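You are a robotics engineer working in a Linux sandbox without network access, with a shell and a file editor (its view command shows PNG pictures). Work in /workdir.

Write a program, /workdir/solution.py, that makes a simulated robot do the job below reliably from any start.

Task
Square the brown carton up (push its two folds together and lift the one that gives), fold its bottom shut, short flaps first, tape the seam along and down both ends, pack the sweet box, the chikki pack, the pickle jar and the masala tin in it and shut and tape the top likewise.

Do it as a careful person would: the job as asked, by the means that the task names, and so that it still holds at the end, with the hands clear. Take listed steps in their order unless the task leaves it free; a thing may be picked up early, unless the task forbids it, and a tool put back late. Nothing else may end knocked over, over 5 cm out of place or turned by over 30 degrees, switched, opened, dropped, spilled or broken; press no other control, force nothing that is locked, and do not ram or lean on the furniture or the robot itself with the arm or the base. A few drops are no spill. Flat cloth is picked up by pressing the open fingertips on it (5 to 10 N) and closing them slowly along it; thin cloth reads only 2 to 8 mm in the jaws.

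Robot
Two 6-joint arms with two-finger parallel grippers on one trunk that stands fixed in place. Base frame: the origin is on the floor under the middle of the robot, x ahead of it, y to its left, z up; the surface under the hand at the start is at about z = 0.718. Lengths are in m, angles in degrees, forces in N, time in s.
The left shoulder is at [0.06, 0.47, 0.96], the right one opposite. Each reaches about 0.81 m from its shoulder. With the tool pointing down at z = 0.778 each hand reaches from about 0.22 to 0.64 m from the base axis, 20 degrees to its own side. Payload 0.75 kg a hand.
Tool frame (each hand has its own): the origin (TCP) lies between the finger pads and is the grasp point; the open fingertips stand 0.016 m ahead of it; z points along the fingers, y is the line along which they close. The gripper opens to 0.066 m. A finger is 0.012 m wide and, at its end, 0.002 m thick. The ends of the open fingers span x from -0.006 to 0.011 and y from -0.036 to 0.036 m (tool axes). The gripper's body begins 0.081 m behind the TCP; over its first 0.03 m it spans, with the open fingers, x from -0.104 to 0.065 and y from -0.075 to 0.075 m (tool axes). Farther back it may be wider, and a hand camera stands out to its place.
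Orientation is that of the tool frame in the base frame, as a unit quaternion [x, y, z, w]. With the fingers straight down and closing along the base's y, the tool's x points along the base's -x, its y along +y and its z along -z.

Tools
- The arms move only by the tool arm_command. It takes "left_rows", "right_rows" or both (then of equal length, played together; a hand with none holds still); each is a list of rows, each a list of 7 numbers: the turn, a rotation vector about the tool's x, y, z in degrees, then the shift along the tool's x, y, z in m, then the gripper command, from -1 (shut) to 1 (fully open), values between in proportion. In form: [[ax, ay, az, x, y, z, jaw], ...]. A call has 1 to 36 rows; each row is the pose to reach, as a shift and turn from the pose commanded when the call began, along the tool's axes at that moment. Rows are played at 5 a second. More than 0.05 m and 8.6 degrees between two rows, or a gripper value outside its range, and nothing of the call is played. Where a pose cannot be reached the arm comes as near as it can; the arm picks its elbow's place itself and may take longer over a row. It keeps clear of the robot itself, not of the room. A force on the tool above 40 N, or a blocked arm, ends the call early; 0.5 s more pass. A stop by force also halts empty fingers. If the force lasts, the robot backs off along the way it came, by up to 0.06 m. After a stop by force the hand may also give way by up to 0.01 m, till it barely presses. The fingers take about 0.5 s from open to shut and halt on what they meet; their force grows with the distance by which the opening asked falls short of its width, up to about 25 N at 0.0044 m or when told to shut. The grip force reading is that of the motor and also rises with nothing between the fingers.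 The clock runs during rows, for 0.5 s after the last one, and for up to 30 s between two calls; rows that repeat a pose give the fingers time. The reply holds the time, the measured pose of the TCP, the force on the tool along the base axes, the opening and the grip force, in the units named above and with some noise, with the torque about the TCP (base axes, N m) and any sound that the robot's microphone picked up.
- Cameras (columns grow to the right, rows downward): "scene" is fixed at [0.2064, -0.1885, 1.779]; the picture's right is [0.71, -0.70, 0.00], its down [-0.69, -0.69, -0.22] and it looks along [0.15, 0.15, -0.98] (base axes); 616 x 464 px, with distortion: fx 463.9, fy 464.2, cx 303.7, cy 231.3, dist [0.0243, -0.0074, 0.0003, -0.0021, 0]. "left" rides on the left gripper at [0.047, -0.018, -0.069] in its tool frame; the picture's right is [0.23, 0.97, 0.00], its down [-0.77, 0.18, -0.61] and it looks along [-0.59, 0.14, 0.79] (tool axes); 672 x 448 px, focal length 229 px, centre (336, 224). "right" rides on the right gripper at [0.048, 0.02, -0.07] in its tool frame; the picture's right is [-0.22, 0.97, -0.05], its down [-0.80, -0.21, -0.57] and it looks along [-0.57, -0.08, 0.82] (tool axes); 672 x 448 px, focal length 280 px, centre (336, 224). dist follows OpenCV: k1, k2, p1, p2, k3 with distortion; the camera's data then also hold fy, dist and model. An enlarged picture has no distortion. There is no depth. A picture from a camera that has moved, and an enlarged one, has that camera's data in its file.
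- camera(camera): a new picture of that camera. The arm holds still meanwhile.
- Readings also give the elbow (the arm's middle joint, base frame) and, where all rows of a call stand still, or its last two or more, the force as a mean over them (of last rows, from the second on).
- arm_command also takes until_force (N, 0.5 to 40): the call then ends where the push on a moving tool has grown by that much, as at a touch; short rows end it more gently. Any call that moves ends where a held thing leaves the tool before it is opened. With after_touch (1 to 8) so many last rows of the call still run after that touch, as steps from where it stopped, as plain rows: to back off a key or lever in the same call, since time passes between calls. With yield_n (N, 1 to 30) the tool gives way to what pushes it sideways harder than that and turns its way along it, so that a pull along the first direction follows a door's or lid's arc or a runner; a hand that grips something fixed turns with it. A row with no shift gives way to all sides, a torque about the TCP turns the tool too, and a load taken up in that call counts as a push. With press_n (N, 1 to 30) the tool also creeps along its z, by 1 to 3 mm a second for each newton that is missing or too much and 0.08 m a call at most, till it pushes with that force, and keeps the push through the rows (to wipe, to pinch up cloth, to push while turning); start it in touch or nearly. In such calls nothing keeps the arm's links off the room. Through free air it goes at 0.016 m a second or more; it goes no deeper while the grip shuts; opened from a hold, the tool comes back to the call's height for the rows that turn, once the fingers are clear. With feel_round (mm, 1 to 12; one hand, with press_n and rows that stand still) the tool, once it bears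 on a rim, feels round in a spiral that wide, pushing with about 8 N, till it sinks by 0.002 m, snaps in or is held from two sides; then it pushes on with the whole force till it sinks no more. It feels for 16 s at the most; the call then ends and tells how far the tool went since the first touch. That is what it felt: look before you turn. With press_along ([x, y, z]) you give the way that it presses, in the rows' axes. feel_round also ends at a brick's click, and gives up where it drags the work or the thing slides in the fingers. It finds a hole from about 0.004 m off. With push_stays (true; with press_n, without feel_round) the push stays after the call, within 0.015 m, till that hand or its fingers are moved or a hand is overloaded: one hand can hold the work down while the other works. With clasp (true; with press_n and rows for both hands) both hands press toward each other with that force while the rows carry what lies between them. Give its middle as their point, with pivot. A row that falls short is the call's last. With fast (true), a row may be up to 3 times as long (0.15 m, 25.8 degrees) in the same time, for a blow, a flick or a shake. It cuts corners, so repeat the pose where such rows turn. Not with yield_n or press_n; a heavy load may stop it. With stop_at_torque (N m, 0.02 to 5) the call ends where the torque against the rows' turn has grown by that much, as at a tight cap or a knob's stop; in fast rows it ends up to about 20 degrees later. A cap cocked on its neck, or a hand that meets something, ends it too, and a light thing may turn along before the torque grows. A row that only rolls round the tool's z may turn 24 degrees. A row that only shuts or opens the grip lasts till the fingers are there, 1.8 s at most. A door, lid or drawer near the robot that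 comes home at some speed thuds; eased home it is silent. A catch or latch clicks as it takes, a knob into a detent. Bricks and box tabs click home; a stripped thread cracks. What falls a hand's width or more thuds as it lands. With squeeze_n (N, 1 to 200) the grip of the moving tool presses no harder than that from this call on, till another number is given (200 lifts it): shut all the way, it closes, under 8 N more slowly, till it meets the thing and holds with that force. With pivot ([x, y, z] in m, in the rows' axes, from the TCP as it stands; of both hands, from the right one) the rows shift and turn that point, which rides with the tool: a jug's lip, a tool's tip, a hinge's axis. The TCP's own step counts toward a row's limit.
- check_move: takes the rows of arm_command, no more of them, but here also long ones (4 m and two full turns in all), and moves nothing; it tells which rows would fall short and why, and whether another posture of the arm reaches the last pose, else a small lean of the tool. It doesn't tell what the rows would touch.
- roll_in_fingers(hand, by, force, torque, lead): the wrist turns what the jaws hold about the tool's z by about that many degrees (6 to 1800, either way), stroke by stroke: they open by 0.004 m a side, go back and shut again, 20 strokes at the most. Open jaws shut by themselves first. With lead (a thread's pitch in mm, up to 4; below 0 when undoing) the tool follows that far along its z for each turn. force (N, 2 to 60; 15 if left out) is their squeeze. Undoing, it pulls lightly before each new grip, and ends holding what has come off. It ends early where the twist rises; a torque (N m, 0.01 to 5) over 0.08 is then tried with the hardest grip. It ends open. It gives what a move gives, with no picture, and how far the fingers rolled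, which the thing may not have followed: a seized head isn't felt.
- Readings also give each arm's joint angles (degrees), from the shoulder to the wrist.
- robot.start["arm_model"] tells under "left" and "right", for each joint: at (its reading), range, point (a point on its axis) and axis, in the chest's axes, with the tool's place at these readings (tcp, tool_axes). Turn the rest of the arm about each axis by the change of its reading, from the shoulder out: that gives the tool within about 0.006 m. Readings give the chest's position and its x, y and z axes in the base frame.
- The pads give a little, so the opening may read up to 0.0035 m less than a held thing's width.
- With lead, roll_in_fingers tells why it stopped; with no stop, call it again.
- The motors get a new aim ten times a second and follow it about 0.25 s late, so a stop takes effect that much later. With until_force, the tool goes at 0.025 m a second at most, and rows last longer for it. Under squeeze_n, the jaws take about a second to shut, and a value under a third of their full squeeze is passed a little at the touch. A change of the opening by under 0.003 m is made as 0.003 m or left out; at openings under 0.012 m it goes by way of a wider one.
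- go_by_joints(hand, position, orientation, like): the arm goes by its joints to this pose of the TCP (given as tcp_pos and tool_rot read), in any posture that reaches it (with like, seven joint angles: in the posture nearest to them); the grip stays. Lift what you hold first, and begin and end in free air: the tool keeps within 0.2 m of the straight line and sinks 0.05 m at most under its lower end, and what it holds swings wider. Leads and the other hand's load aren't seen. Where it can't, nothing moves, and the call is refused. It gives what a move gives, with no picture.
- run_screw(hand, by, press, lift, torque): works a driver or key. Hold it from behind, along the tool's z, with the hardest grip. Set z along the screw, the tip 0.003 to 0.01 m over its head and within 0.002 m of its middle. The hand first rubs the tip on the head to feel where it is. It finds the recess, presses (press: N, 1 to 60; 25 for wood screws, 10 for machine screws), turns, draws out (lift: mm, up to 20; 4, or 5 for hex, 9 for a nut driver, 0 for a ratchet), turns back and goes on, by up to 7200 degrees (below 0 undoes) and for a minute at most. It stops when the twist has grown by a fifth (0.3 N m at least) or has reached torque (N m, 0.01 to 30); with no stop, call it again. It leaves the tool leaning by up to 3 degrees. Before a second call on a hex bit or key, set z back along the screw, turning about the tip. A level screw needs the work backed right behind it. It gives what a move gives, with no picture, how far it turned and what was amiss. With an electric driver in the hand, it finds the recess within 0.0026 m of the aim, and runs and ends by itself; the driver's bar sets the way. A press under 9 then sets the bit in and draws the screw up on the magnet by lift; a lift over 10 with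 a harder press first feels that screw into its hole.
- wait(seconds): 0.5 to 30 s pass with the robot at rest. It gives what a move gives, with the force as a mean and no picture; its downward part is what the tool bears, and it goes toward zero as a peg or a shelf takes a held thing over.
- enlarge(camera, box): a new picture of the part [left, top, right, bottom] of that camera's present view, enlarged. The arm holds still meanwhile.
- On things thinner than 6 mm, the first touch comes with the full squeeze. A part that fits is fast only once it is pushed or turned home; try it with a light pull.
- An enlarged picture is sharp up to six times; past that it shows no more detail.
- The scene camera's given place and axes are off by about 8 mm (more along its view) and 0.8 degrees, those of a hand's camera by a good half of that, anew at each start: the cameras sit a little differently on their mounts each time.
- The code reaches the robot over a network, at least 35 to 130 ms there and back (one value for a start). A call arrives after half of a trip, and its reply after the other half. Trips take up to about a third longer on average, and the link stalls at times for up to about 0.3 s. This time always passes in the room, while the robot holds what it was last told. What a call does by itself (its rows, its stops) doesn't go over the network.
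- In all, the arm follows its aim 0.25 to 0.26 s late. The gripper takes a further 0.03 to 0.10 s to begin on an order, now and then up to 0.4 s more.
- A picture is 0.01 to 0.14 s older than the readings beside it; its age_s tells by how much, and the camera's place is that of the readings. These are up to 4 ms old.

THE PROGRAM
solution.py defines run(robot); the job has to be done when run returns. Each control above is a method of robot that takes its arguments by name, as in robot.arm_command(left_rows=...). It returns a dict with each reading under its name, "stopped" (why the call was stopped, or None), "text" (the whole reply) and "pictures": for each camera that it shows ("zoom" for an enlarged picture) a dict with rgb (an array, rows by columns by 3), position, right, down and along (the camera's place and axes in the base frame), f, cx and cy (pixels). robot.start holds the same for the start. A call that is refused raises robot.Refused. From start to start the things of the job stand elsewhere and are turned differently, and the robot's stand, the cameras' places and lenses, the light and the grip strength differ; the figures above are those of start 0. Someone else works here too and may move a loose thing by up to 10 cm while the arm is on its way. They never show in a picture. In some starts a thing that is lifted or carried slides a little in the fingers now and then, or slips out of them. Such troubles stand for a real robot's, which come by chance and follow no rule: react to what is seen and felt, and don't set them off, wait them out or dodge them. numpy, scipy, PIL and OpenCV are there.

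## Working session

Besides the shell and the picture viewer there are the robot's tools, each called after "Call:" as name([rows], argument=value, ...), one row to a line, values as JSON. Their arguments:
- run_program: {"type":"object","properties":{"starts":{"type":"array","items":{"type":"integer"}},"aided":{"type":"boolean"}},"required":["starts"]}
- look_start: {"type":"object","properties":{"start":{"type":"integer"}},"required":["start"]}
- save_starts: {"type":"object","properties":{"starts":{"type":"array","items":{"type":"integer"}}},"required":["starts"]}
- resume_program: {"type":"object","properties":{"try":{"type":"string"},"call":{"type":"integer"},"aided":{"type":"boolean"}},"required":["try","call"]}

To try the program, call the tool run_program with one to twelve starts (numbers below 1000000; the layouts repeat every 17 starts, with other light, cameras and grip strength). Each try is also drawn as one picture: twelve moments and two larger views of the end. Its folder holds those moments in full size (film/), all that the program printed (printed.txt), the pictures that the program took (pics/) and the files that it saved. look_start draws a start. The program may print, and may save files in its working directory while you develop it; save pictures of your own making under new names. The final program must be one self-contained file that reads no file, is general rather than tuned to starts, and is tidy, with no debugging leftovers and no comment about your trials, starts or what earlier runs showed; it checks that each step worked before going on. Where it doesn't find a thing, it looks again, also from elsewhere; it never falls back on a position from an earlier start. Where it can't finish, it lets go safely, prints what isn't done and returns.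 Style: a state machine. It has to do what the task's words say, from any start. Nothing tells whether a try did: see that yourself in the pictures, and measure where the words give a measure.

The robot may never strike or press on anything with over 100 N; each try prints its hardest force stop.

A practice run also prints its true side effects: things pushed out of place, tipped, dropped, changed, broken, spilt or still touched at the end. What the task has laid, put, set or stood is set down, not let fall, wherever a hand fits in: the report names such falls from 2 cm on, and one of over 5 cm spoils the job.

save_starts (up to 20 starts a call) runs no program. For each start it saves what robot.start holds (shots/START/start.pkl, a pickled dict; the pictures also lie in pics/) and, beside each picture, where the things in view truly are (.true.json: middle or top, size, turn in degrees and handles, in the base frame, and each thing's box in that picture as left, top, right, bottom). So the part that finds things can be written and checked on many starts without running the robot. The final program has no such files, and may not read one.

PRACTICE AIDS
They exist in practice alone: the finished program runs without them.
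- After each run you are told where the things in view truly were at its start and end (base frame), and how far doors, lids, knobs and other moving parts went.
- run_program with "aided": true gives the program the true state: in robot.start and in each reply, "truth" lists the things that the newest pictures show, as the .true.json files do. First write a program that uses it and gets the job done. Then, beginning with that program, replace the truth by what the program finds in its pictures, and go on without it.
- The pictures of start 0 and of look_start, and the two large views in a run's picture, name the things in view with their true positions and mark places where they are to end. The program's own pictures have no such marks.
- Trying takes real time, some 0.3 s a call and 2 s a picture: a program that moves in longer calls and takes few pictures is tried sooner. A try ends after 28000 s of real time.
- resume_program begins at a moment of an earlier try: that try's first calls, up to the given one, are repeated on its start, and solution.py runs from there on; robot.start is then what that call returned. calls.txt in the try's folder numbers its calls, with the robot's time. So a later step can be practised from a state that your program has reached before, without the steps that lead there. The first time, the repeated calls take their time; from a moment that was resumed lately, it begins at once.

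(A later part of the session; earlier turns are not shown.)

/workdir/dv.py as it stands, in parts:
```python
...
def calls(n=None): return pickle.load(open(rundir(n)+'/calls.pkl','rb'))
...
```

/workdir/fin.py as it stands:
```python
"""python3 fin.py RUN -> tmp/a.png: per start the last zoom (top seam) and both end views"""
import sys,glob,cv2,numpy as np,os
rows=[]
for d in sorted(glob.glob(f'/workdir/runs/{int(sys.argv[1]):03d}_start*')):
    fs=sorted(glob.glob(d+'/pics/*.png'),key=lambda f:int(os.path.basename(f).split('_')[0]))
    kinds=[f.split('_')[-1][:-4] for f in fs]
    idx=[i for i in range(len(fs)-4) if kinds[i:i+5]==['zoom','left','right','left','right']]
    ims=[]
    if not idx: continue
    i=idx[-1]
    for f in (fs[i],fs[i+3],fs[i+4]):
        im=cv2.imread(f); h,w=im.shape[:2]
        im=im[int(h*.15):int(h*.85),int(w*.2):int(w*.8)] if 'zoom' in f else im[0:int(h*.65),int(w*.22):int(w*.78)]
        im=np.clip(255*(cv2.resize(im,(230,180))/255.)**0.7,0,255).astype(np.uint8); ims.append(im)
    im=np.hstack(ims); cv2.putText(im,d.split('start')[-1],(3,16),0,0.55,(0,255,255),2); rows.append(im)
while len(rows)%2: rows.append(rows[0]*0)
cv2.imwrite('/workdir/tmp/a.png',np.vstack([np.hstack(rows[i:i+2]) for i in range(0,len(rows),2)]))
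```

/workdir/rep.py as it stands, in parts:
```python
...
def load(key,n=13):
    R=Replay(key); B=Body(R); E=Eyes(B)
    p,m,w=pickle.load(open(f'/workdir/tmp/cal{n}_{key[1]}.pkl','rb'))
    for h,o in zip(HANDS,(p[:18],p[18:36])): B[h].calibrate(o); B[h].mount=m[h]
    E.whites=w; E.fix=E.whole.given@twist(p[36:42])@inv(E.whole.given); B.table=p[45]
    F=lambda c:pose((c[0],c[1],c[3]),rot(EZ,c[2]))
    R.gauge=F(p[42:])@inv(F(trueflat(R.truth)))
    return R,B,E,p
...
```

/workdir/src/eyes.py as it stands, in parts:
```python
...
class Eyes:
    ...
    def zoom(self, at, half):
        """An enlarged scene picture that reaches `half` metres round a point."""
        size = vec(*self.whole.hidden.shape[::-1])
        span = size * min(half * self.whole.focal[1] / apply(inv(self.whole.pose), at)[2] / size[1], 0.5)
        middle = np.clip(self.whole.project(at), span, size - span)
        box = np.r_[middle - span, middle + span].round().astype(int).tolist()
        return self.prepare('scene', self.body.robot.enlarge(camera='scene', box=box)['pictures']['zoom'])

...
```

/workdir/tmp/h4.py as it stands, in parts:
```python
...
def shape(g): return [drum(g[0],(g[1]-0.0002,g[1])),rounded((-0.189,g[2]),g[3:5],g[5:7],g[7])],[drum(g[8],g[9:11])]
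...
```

View /workdir/tmp/a.png

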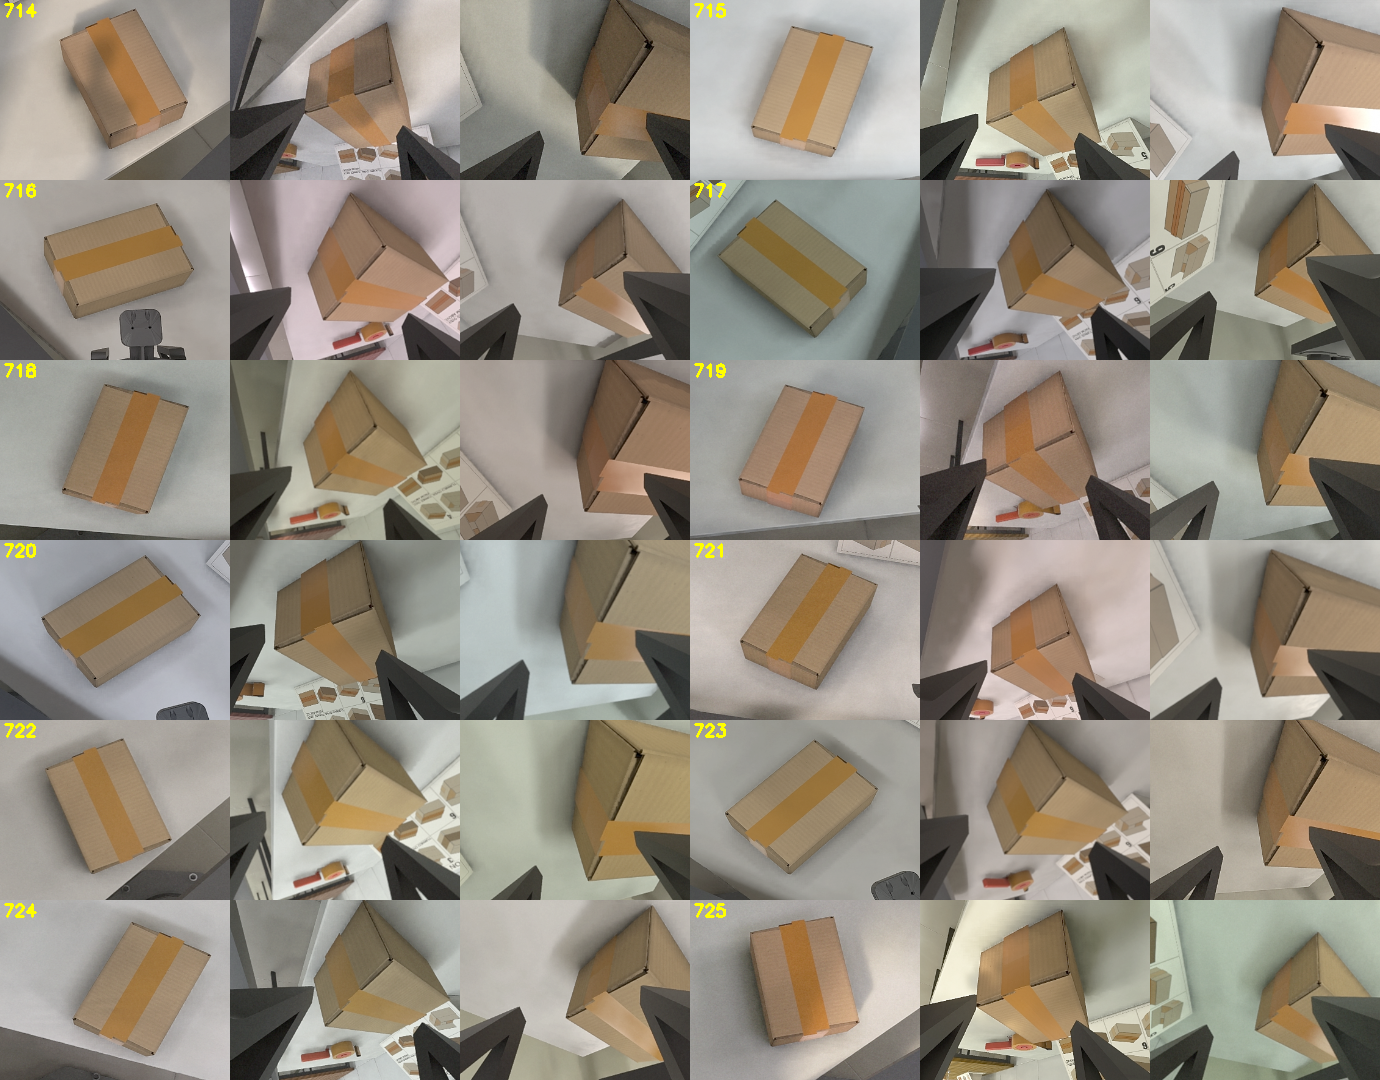

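```bash
cd /workdir && sed 's/i=idx\[-1\]/i=idx[0]/; s#tmp/a.png'"'"',np#tmp/b.png'"'"',np#' fin.py > tmp/fin0.py && python3 tmp/fin0.py 85; grep -n "def is_packed" -A22 src/job.py
```

```text
862:    def is_packed(self, name):
863-        """Whether the thing is seen in the carton."""
864-        x, y, floor = self.slot(name)
865-        self.body.travel('left', self.frame @ placed(np.column_stack([EY, EX, -EZ]), TIP, (x / 2, 0.035, 0.055)))
866-        self.body.grip(OPEN, 'left')
867-        for look in (lambda: self.eyes.shot('left'), lambda: self.inspect()[0]):
868-            found = self.eyes.find_good(name, look(), apply(self.frame, (x, y, 0)), floor)
869-            if found and (np.abs(apply(inv(self.frame), found[0][:3, 3])[:2]) < (LONG / 2, WIDE / 2)).all():
870-                return True
871-        return False
872-
873-    def pack(self):
874-        """Put the next of the goods in its place, until it is seen in the carton."""
875-        bench = self.bench
876-        if self.packing in self.unpacked and self.is_packed(self.packing):
877-            del bench.frames[self.packing]
878-            self.done.append(f'pack the {self.packing}')
879-        if not self.unpacked:
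880-            return self.fold_top_shorts
881-        self.inspect()
882-        bench.seek(self.unpacked)
883-        bench.open_carton = self.body.things['carton']
884-        names, zone = [name for name in self.unpacked if not is_round(name)] or self.unpacked, list(self.carton.parts(self.body.table))
```

View /workdir/tmp/b.png

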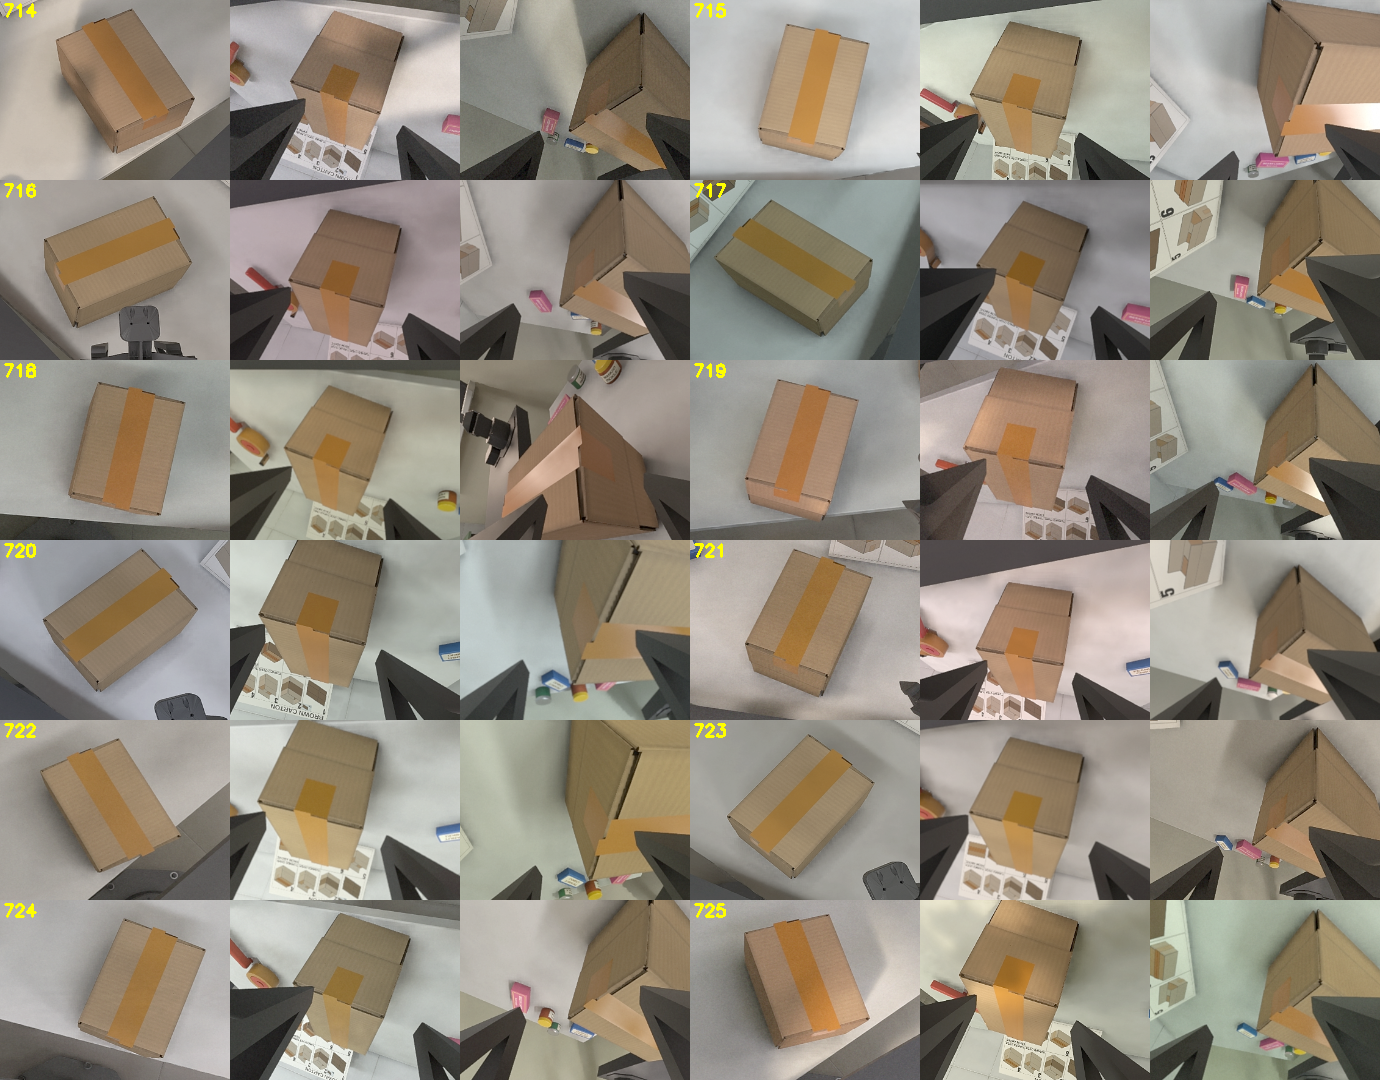

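View /workdir/runs/085_start722/film.png

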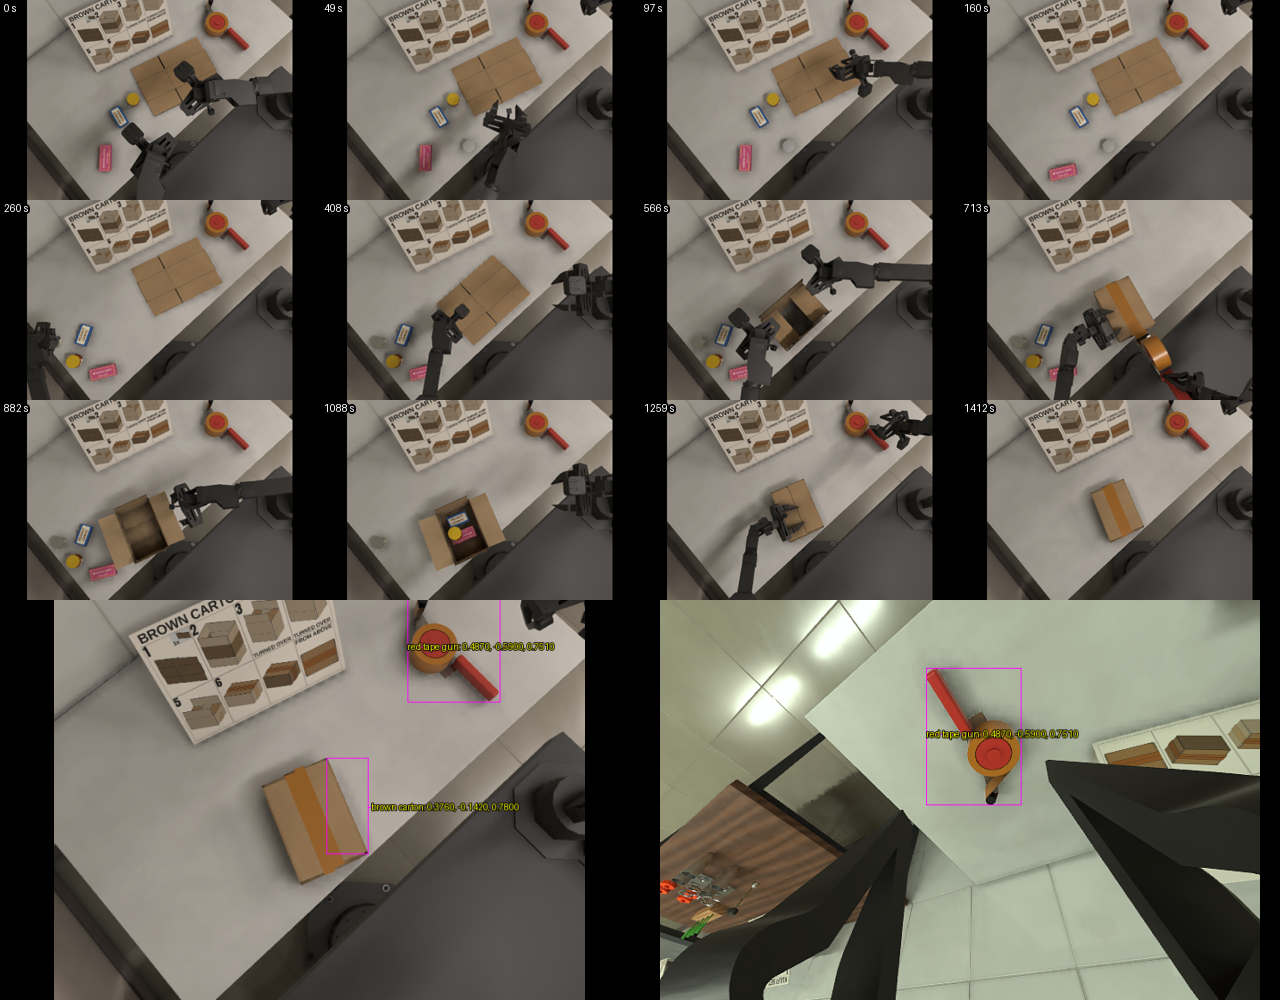

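```bash
cd /workdir && cat > con.py <<'EOF'
"""python3 con.py RUN -> tmp/a.png: per start the last zoom and last left picture that show the blue pack"""
import sys,glob,cv2,numpy as np,os
rows=[]
def blue(im):
    h=cv2.cvtColor(im,cv2.COLOR_BGR2HSV)
    return ((h[...,0]>100)&(h[...,0]<118)&(h[...,1]>130)&(h[...,2]>40)).mean()
def yellow(im):
    h=cv2.cvtColor(im,cv2.COLOR_BGR2HSV)
    return ((h[...,0]>160)&(h[...,0]<175)&(h[...,1]>120)&(h[...,2]>40)).mean()
for d in sorted(glob.glob(f'/workdir/runs/{int(sys.argv[1]):03d}_start*')):
    fs=sorted(glob.glob(d+'/pics/*.png'),key=lambda f:int(os.path.basename(f).split('_')[0]))
    ims=[]
    for i in range(len(fs)-1,0,-1):
        if fs[i].endswith('left.png'):
            im=cv2.imread(fs[i])
            if blue(im)+yellow(im)>0.003: break
    z=next(f for f in fs[i:] if f.endswith('zoom.png'))
    for f in (fs[i],z):
        im=cv2.imread(f); h,w=im.shape[:2]
        im=im[int(h*.15):int(h*.85),int(w*.2):int(w*.8)] if 'zoom' in f else im[0:int(h*.9),int(w*.15):int(w*.85)]
        ims.append(np.clip(255*(cv2.resize(im,(230,190))/255.)**0.7,0,255).astype(np.uint8))
    im=np.hstack(ims); cv2.putText(im,d.split('start')[-1],(3,16),0,0.55,(0,255,255),2); rows.append(im)
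while len(rows)%3: rows.append(rows[0]*0)
cv2.imwrite('/workdir/tmp/a.png',np.vstack([np.hstack(rows[i:i+3]) for i in range(0,len(rows),3)]))
EOF
python3 con.py 85; cp solution.py old/solution_085.py; cp -r src old/src_085
```

```text
(no output)
```

View /workdir/tmp/a.png

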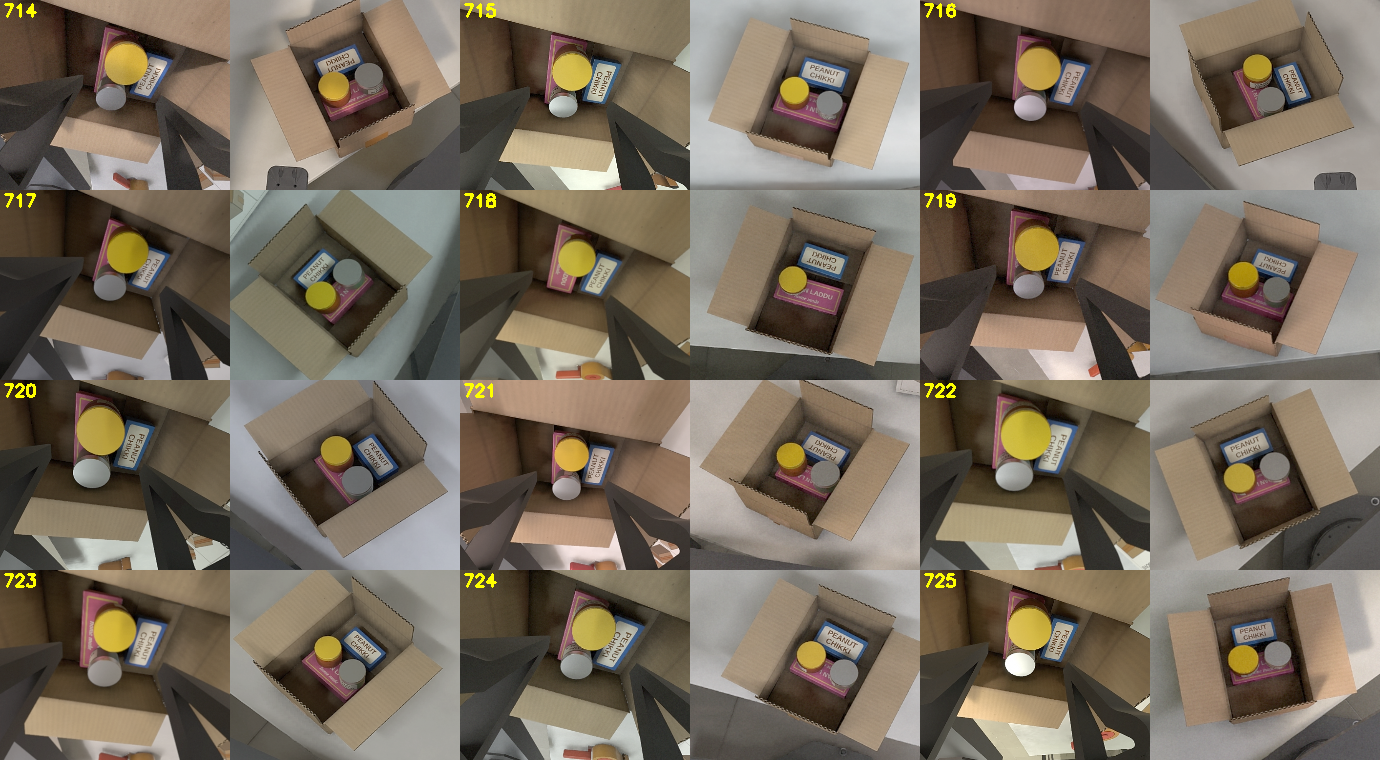

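```bash
cd /workdir && sed -i 's/>0.003: break/>0.001: break/' con.py && python3 - <<'EOF'
import glob,os,cv2,numpy as np
fs=sorted(glob.glob('runs/085_start718/pics/*zoom.png'),key=lambda f:int(os.path.basename(f).split('_')[0]))
ims=[]
for f in fs[-12:]:
    im=cv2.imread(f); h,w=im.shape[:2]; im=cv2.resize(im[int(h*.1):int(h*.9),int(w*.15):int(w*.85)],(230,200)); cv2.putText(im,os.path.basename(f)[:4],(3,16),0,0.55,(0,255,255),2); ims.append(im)
cv2.imwrite('tmp/a.png',np.vstack([np.hstack(ims[:6]),np.hstack(ims[6:])]))
EOF
```

```text
(no output)
```

View /workdir/tmp/a.png

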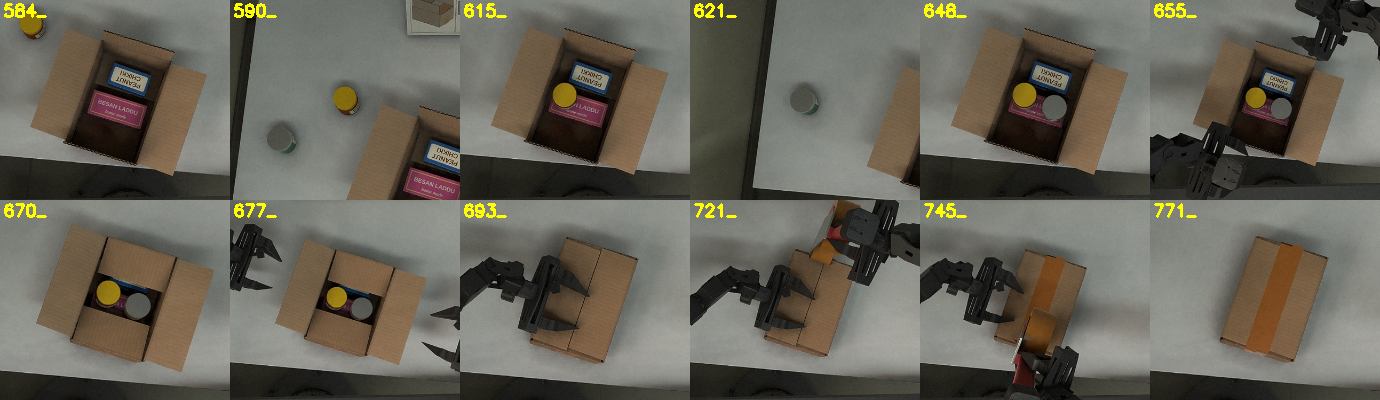

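```bash
cd /workdir && grep -n "    def \|^class \|^def " src/job.py | sed -n 25,100p | awk '{printf "%s %s; ", $1,$3}'; echo; grep -n "def crease" -B2 -A48 src/job.py
```

```text
200: plan_move(self,; 229: move_aside(self,; 237: make_way(self,; 247: gun_handy(self,; 251: slide_gun(self,; 275: make_gun_handy(self,; 299:def angle,; 304:def y,; 309:def z,; 314:class ; 317: __init__(self,; 329: frame(self):; 333: unpacked(self):; 336: expect(self,; 340: glance(self,; 348: inspect(self):; 356: locate(self):; 362: keep_track(self):; 369: approach(self,; 378: both(self,; 392: look_round(self,; 408: survey(self):; 434: flat_way(self):; 447: make_room(self,; 460: clear_table(self):; 467: slide_flat(self):; 475: touch(hand,; 502: calibrate(self):; 511: square(self):; 521: stop(dip):; 524: fold(angle):; 527: squeeze(angle,; 531: over_fold(angle):; 534: under_fold(dip,; 581: pinch(self,; 586: stand_up(self):; 609: carry_by_flap(self,; 624: crease(self):; 632: fold_bottom_shorts(self):; 641: stance(side,; 651: crease_bottom_shorts(self):; 652: stance(side,; 662: fold_top_shorts(self):; 664: stance(side,; 682: fold_longs(self):; 690: stance(side,; 720: take_gun(self):; 725: roll(self,; 731: lay(self,; 750: tape(self):; 786: bare_places(self,; 800: check_tape(self):; 815: turn_over(self):; 838: spread_longs(self):; 847: stance(side,; 857: slot(self,; 862: is_packed(self,; 873: pack(self):; 895: put_in(self,; 900: held_at(share,; 916: finish(self):; 926: let_go(self):; 946: step(self,; 
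622-    # -- folding
623-
624:    def crease(self):
625-        """Each hand pinches a short flap against its wall, so that it springs back no farther than level."""
626-        self.body.grip(0, *HANDS)
627-        widths = [self.body[h].width for h in HANDS]
628-        self.carton.shorts[:] = 95
629-        if not all(0.0045 < width < 0.018 for width in widths):
630-            raise Trouble('a short flap was not creased')
631-
632-    def fold_bottom_shorts(self):
633-        """Draw both short flaps down by their edges, which keeps the soft tube from shearing."""
634-        self.inspect()
635-        if not self.carton.near(STAND_SPOT, 0.04, 12):
636-            self.carry_by_flap(STAND_SPOT)
637-            return self.fold_bottom_shorts
638-        if self.carton.shorts.min() > 58:
639-            return self.crease_bottom_shorts
640-
641-        def stance(side, inward, up, dip, force):
642-            return placed(lean(side * EX, dip), TIP_FRONT, (side * (inward * MM - 0.112), 0, up * MM - 0.004)), -force * EZ
643-
644-        self.carton.shorts_bent = True
645-        self.both(OPEN, stance, [(-12, 105, -17, 0), (22, 89, -17, 0), (42, 76, -17, 4), (58, 58, -17, 4), (68, 40, -10, 4), (72, 24, 3, 4),
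646-                                 (66, 12, 12, 4), (55, 2, 20, 5), (45, -2, 30, 5), (42, -10, 38, 6), (37, -18, 46, 7), (30, -24, 55, 8),
647-                                 (24, -28, 62, 8), (40, 0, 45, 2), (40, 30, 35, 0), (30, 70, 30, 0), (0, 110, 40, 0)])
648-        self.carton.state[3], self.carton.shorts[:] = 90, 75
649-        return self.fold_bottom_shorts
650-
651:    def crease_bottom_shorts(self):
652-        def stance(side, inward, up, force):
653-            return placed(axes(EY * sind(10) - EZ * cosd(10), -EX), TIP, (side * (inward * MM - 0.112), 0.026, up * MM - 0.004)), -force * EZ
654-
655-        self.inspect()
656-        self.both(0.045, stance, [(-35, 70, 0), (14, 45, 0), (14, 20, 0), (14, -10, 3), (10, -22, 3), (3, -27, 3)], 0.045)
657-        self.crease()
658-        self.body.grip(0.045, *HANDS)
659-        self.both(None, stance, [(14, -10, 0), (14, 45, 0), (-35, 70, 0)], 0.06)
660-        return self.fold_longs
661-
662-    def fold_top_shorts(self):
663-        """The outer finger of each hand folds a short flap in and down until the jaws can crease it."""
664-        def stance(side, inward, up, force):
665-            return (placed(lean(-side * EY, min(68, 71 - up / 5)), TIP, (side * (inward * MM - 0.112 - OPEN / 2), 0.005 * side, up * MM - 0.004)),
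666-                    unit(side * up * EX - inward * EZ) * force)
667-
668-        self.inspect()
669-        if self.carton.longs.max() > -55:
670-            return self.spread_longs
671-        self.carton.shorts_bent = True
672-        self.both(OPEN, stance, [(-22, 100, 0), (-22, 54, 0), (0, 55, 3), (23, 50, 3), (40, 33, 4), (46, 12, 5), (44, -5, 5), (36, -27, 5)])
673-        for h in HANDS:
674-            self.body.bear(h, -3 * EZ)
675-        self.crease()
676-        self.carton.place[:] = TOP_SPOT
677-        self.both(None, stance, [(36, -27, 0)])
678-        self.body.grip(OPEN, *HANDS)
679-        self.both(None, stance, [(40, 0, 0), (40, 60, 0)], 0.06)
680-        return self.fold_longs
681-
682-    def fold_longs(self):
683-        """Scoop both long flaps shut; the left hand then holds both down."""
684-        body = self.body
685-        self.inspect()
686-        if not self.carton.longs_bent and not self.carton.near(BOTTOM_SPOT, 0.02, 6):
687-            self.carry_by_flap(BOTTOM_SPOT)
688-            return self.fold_longs
689-
690-        def stance(side, angle, radius, dip, force):
691-            along = max(angle, -28)
692-            return (placed(lean(-side * EY, dip, True), TIP_FRONT if angle < dip else TIP_BACK, at_flap(side, angle, radius * MM)),
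693-                    -force * vec(0, side * cosd(along), sind(along)))
694-
695-        widest = self.carton.longs.min()
696-        steps = [(-72, 60, 48, 3), (-50, 57, 48, 4), (-28, 57, 42, 4), (0, 57, 25, 4), (30, 57, 25, 3), (60, 57, 25, 3), (80, 56, 25, 4), (90, 52, 25, 8)]
697-        if widest < -45:
698-            steps = [(-90, 110, 45, 0), (-105, 85, 45, 0), (-92, 62, 45, 0)] + steps
699-        else:
```

```bash
cd /workdir && cat ld.py; cat exp/j.py; cat src/drv.py | head -120
```

```text
"""exec this: offline access to a run's marks and perception records with the CURRENT sources"""
exec(open('/workdir/dv.py').read())
for _p in ('kin','vis','arms','eyes','job','drv'): exec(compile(open(f'/workdir/src/{_p}.py').read(),f'/workdir/src/{_p}.py','exec'))
CALL0=0; cv2.setNumThreads(1)
class _R:
    class Refused(Exception): pass
def mark(run,n):
    M=pickle.load(open(rundir(run)+'/marks.pkl','rb')); return thaw(M[str(n) if n!=-1 else list(M)[-1]][1],_R)
def view(run,i,_c={}):
    if run not in _c: _c[run]=pickle.load(open(rundir(run)+'/seen.pkl','rb'))[1],[p for p in pics(run) if not os.path.basename(p).startswith('000')]
    d=_c[run][0][i]; v=View(loadpic(_c[run][1][i-1])); sh=v.hidden.shape
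    v.__dict__.update(d); v.hidden=np.frombuffer(zlib.decompress(d['hidden']),np.uint8).reshape(sh).copy(); v.index=i; v.white=np.r_[v.white,0.5][:3]
    return v
def seen(run,name):
    """(call, state, (args, result, table, gauge, truth, fresh, tools))"""
    class U(pickle.Unpickler):
        def persistent_load(self,k): return k if isinstance(k,int) else globals().get(k)
    return [(c,st,U(io.BytesIO(zlib.decompress(base64.b64decode(b)))).load()) for n,c,st,b in pickle.load(open(rundir(run)+'/seen.pkl','rb'))[0] if n==name]
def bright(im): return np.clip(255*(im/255.)**0.6,0,255).astype(np.uint8)
#parts kin vis arms eyes job drv
def setup(J, spy): return None
def stop(J, name, troubles): return troubles >= 7 or (name not in ('clear_table', 'pack') and J.visits[name] >= 5)

import pickle, traceback, time, io, sys, zlib, base64
from scipy import optimize
np.set_printoptions(precision=3, suppress=True, linewidth=250)
_LOG, _CALLS, _MARKS, _SEEN, _VIEWS = [], [], {}, [], {}
_T = [0.0]
TRUE_NAMES = {'tape gun': 'tape gun', 'sweet box': 'sweet', 'chikki pack': 'chikki', 'pickle jar': 'pickle', 'masala tin': 'masala'}
PARTS = ['brown carton', 'brown carton right wall', 'brown carton back wall', 'brown carton left wall'] + [f'brown carton {s} {e} flap' for e in ('top', 'bottom') for s in ('front', 'right', 'back', 'left')]


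def log(*a, level=' '):
    _LOG.append(f'{level}[{len(_CALLS)+CALL0}] ' + ' '.join(str(x) for x in a))


def brief(*a):
    log(*a, level='*')


def mm(x):
    return '(' + ' '.join(f'{v*1000:.0f}' for v in x) + ')'


class Spy:
    def __init__(self, robot):
        self._r, self.start, self.Refused = robot, robot.start, robot.Refused
        self.truth = {t['name']: t for t in robot.start.get('truth', [])}
        self.fresh, self.count, self.gauge, self.recent = set(), 0, np.eye(4), set()

    def __getattr__(self, name):
        f = getattr(self._r, name)

        def g(**kw):
            try:
                r = f(**kw)
            except self.Refused as e:
                _CALLS.append((name, kw, {'refused': str(e)}))
                brief('REFUSED', name, e)
                raise
            _CALLS.append((name, kw, {k: v for k, v in r.items() if k not in ('pictures', 'text')}))
            _T[0] = r.get('time_s', _T[0])
            self.count += bool(r.get('pictures'))
            for line in r['text'].split('\n'):
                if 'out of reach' in line or line.startswith('stopped'):
                    log('TEXT', line, level=' ' if line.startswith('stopped') else '*')
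            if r.get('heard'):
                log('HEARD', r['heard'], level=' ' if set(str(r['heard']).replace(',', '').split()) == {'rip'} else '*')
            if r.get('truth'):
                self.fresh = {t['name'] for t in r['truth']} | (self.fresh if name in ('camera', 'enlarge') else set())
                self.truth.update({t['name']: t for t in r['truth']}); self.recent |= self.fresh
            return r
        return g

    def angles(self):
        return ' '.join(''.join(w[0] for w in n.split()[2:]).upper() + f"={t['now']:.0f}" + ('' if n in self.fresh else '?')
                        for n, t in sorted(self.truth.items()) if abs(t.get('now', 0)) > 2.5 and 'back wall' not in n and 'right wall' not in n)

    def true(self, name):
        return next((t for n, t in self.truth.items() if TRUE_NAMES[name] in n and 'foot_top_z' in t), None)

    def frame(self, name):
        t = self.true(name)
        if t is None:
            return None
        F = self.gauge @ upright(*t['centre'], t['yaw'])
        return F @ pose((0.0365, 0.0087, -0.029)) if name == GUN else F

    def carton(self):
        if not all(n in self.truth for n in PARTS[:4]):
            return ''
        t = self.truth[PARTS[0]]
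        return f"C{'' if set(PARTS[:4]) <= self.fresh else '?'}{mm(apply(self.gauge, np.mean([self.truth[n]['centre'] for n in PARTS[:4]], 0)))} y{t['yaw']:.0f} t{t['tilt']:.0f} " + self.angles()


def rebuild_view(d, jpg):
    v = View.__new__(View); v.__dict__.update(d)
    v.rgb = cv2.imdecode(jpg, 1).astype(np.float32)
    logs = np.log(cv2.GaussianBlur(v.rgb, (0, 0), 0.8) + 4.0)
    v.tint = logs[..., :2] - logs[..., 1:]
    return v


def freeze(obj, spy, light=False):
    class P(pickle.Pickler):
        def persistent_id(self, o):
            if o is spy:
                return 'robot'
            if light and isinstance(o, View):
                return o.index
            if (isinstance(o, type) or callable(o)) and globals().get(getattr(o, '__name__', '')) is o:
                return o.__name__

        def reducer_override(self, o):
            if isinstance(o, View):
                return rebuild_view, ({k: v for k, v in o.__dict__.items() if k not in ('rgb', 'tint')},
                                      cv2.imencode('.jpg', o.rgb.astype(np.uint8), [cv2.IMWRITE_JPEG_QUALITY, 85])[1])
            return NotImplemented
    f = io.BytesIO(); P(f, 4).dump(obj)
    return base64.b64encode(zlib.compress(f.getvalue(), 1))


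def thaw(data, spy):
    class U(pickle.Unpickler):
        def persistent_load(self, k):
            return spy if k == 'robot' else globals()[k]
    return U(io.BytesIO(zlib.decompress(base64.b64decode(data)))).load()


def wrap_method(cls, name):
    def deco(g):
        f = getattr(cls, name)
        setattr(cls, name, lambda self, *a, **k: g(f, self, *a, **k))
    return deco


def where():
    f, out = sys._getframe(1), []
    while f:
        if isinstance(f.f_locals.get('self'), (Job, Bench)) and f.f_code.co_name not in ('step', '<lambda>', '_'):
            out.append(f.f_code.co_name)
        f = f.f_back
```

```bash
cd /workdir && ls runs/083_start513; sed -n 120,260p src/drv.py | grep -n "pkl\|_CALLS" ; cat > tmp/fl.py <<'EOF'
import pickle,glob,sys
for d in sorted(glob.glob(f'/workdir/runs/{int(sys.argv[1]):03d}_start*'))[:int(sys.argv[2])]:
    C=pickle.load(open(d+'/calls.pkl','rb'))
    if isinstance(C,tuple): C=C[0]
    H={}
    for i,(n,kw,r) in enumerate(C):
        for t in r.get('truth') or ():
            if 'flap' in t['name'] and ('left' in t['name'] or 'right' in t['name']):
                k=''.join(w[0] for w in t['name'].split()[2:4]).upper()
                h=H.setdefault(k,[])
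                if t['now']>85 and (not h or abs(h[-1][1]-t['now'])>1): h.append((i,round(t['now'])))
    print(d[-3:])
    for k,h in H.items(): print(' ',k,' '.join(f'{i}:{a}' for i,a in h))
EOF
python3 tmp/fl.py 83 4
```

```text
calls.pkl
calls.txt
film
film.png
log.txt
marks.pkl
pics
printed.txt
seen.pkl
solution.py
9:        _VIEWS[v.index] = dict(camera=camera, pose=v.pose, white=v.white, hidden=zlib.compress(v.hidden.tobytes(), 1), arms=v.arms, call=len(_CALLS) + CALL0)
14:        _SEEN.append((name, len(_CALLS) + CALL0, J.now, freeze((a, r, self.body.table, spy.gauge, spy.truth, spy.fresh, {h: (self.body[h].tool, self.body[h].mount) for h in HANDS}), spy, True)))
114:            if len(_CALLS):
115:                _MARKS[f'{J.count}'] = (len(_CALLS) + CALL0, freeze((J, J.now, spy.truth, spy.gauge), spy))
127:        for n, o in dict(calls=_CALLS, marks=_MARKS, seen=(_SEEN, _VIEWS)).items():
128:            pickle.dump(o, open(n + '.pkl', 'wb'))
510
  LB 235:95 236:100 237:112 238:124 239:135 240:136 241:97 264:111 265:132 266:139 267:172 268:144 269:109 270:96 415:92 501:91 585:90
  LT 583:108 584:134 585:172 587:130 588:103
  RT 583:101 584:133 585:172 587:132 588:103
  RB 235:91 236:99 237:116 238:125 239:135 240:140 241:96 264:108 265:125 266:136 267:172 268:142 269:111 270:96 414:95 415:94 436:93 471:91
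513
  LT 612:86 613:106 614:134 615:172 617:130 618:102
  LB 269:91 270:99 271:110 272:125 273:136 274:137 275:97 298:110 299:128 300:135 301:172 302:141 303:107 304:96 444:94 445:91 616:90
  RT 613:100 614:132 615:172 617:133 618:102
  RB 269:92 270:100 271:115 272:125 273:134 274:139 275:96 298:110 299:126 300:135 301:172 302:139 303:108 304:96 445:94 469:93 497:90
514
  LB 260:94 261:101 262:112 263:126 264:132 265:133 266:97 289:110 290:128 291:136 292:172 293:142 294:113 295:97 449:93 532:91 622:90
  LT 618:88 619:110 620:135 621:172 623:131 624:102
  RT 618:85 619:102 620:134 621:172 623:134 624:102
  RB 260:94 261:100 262:118 263:126 264:137 265:141 266:98 289:110 290:127 291:136 292:172 293:140 294:110 295:97 449:95 471:94 503:90
515
  LB 249:96 250:101 251:114 252:124 253:135 254:137 255:98 277:109 278:126 279:136 280:172 281:142 282:108 283:96 440:94 443:93 525:91 613:90
  LT 609:87 610:107 611:136 612:172 614:130 615:103
  RT 610:100 611:132 612:172 614:131 615:103
  RB 249:96 250:100 251:116 252:124 253:134 254:139 255:98 277:110 278:126 279:137 280:172 281:141 282:111 283:96 441:94 493:91
```

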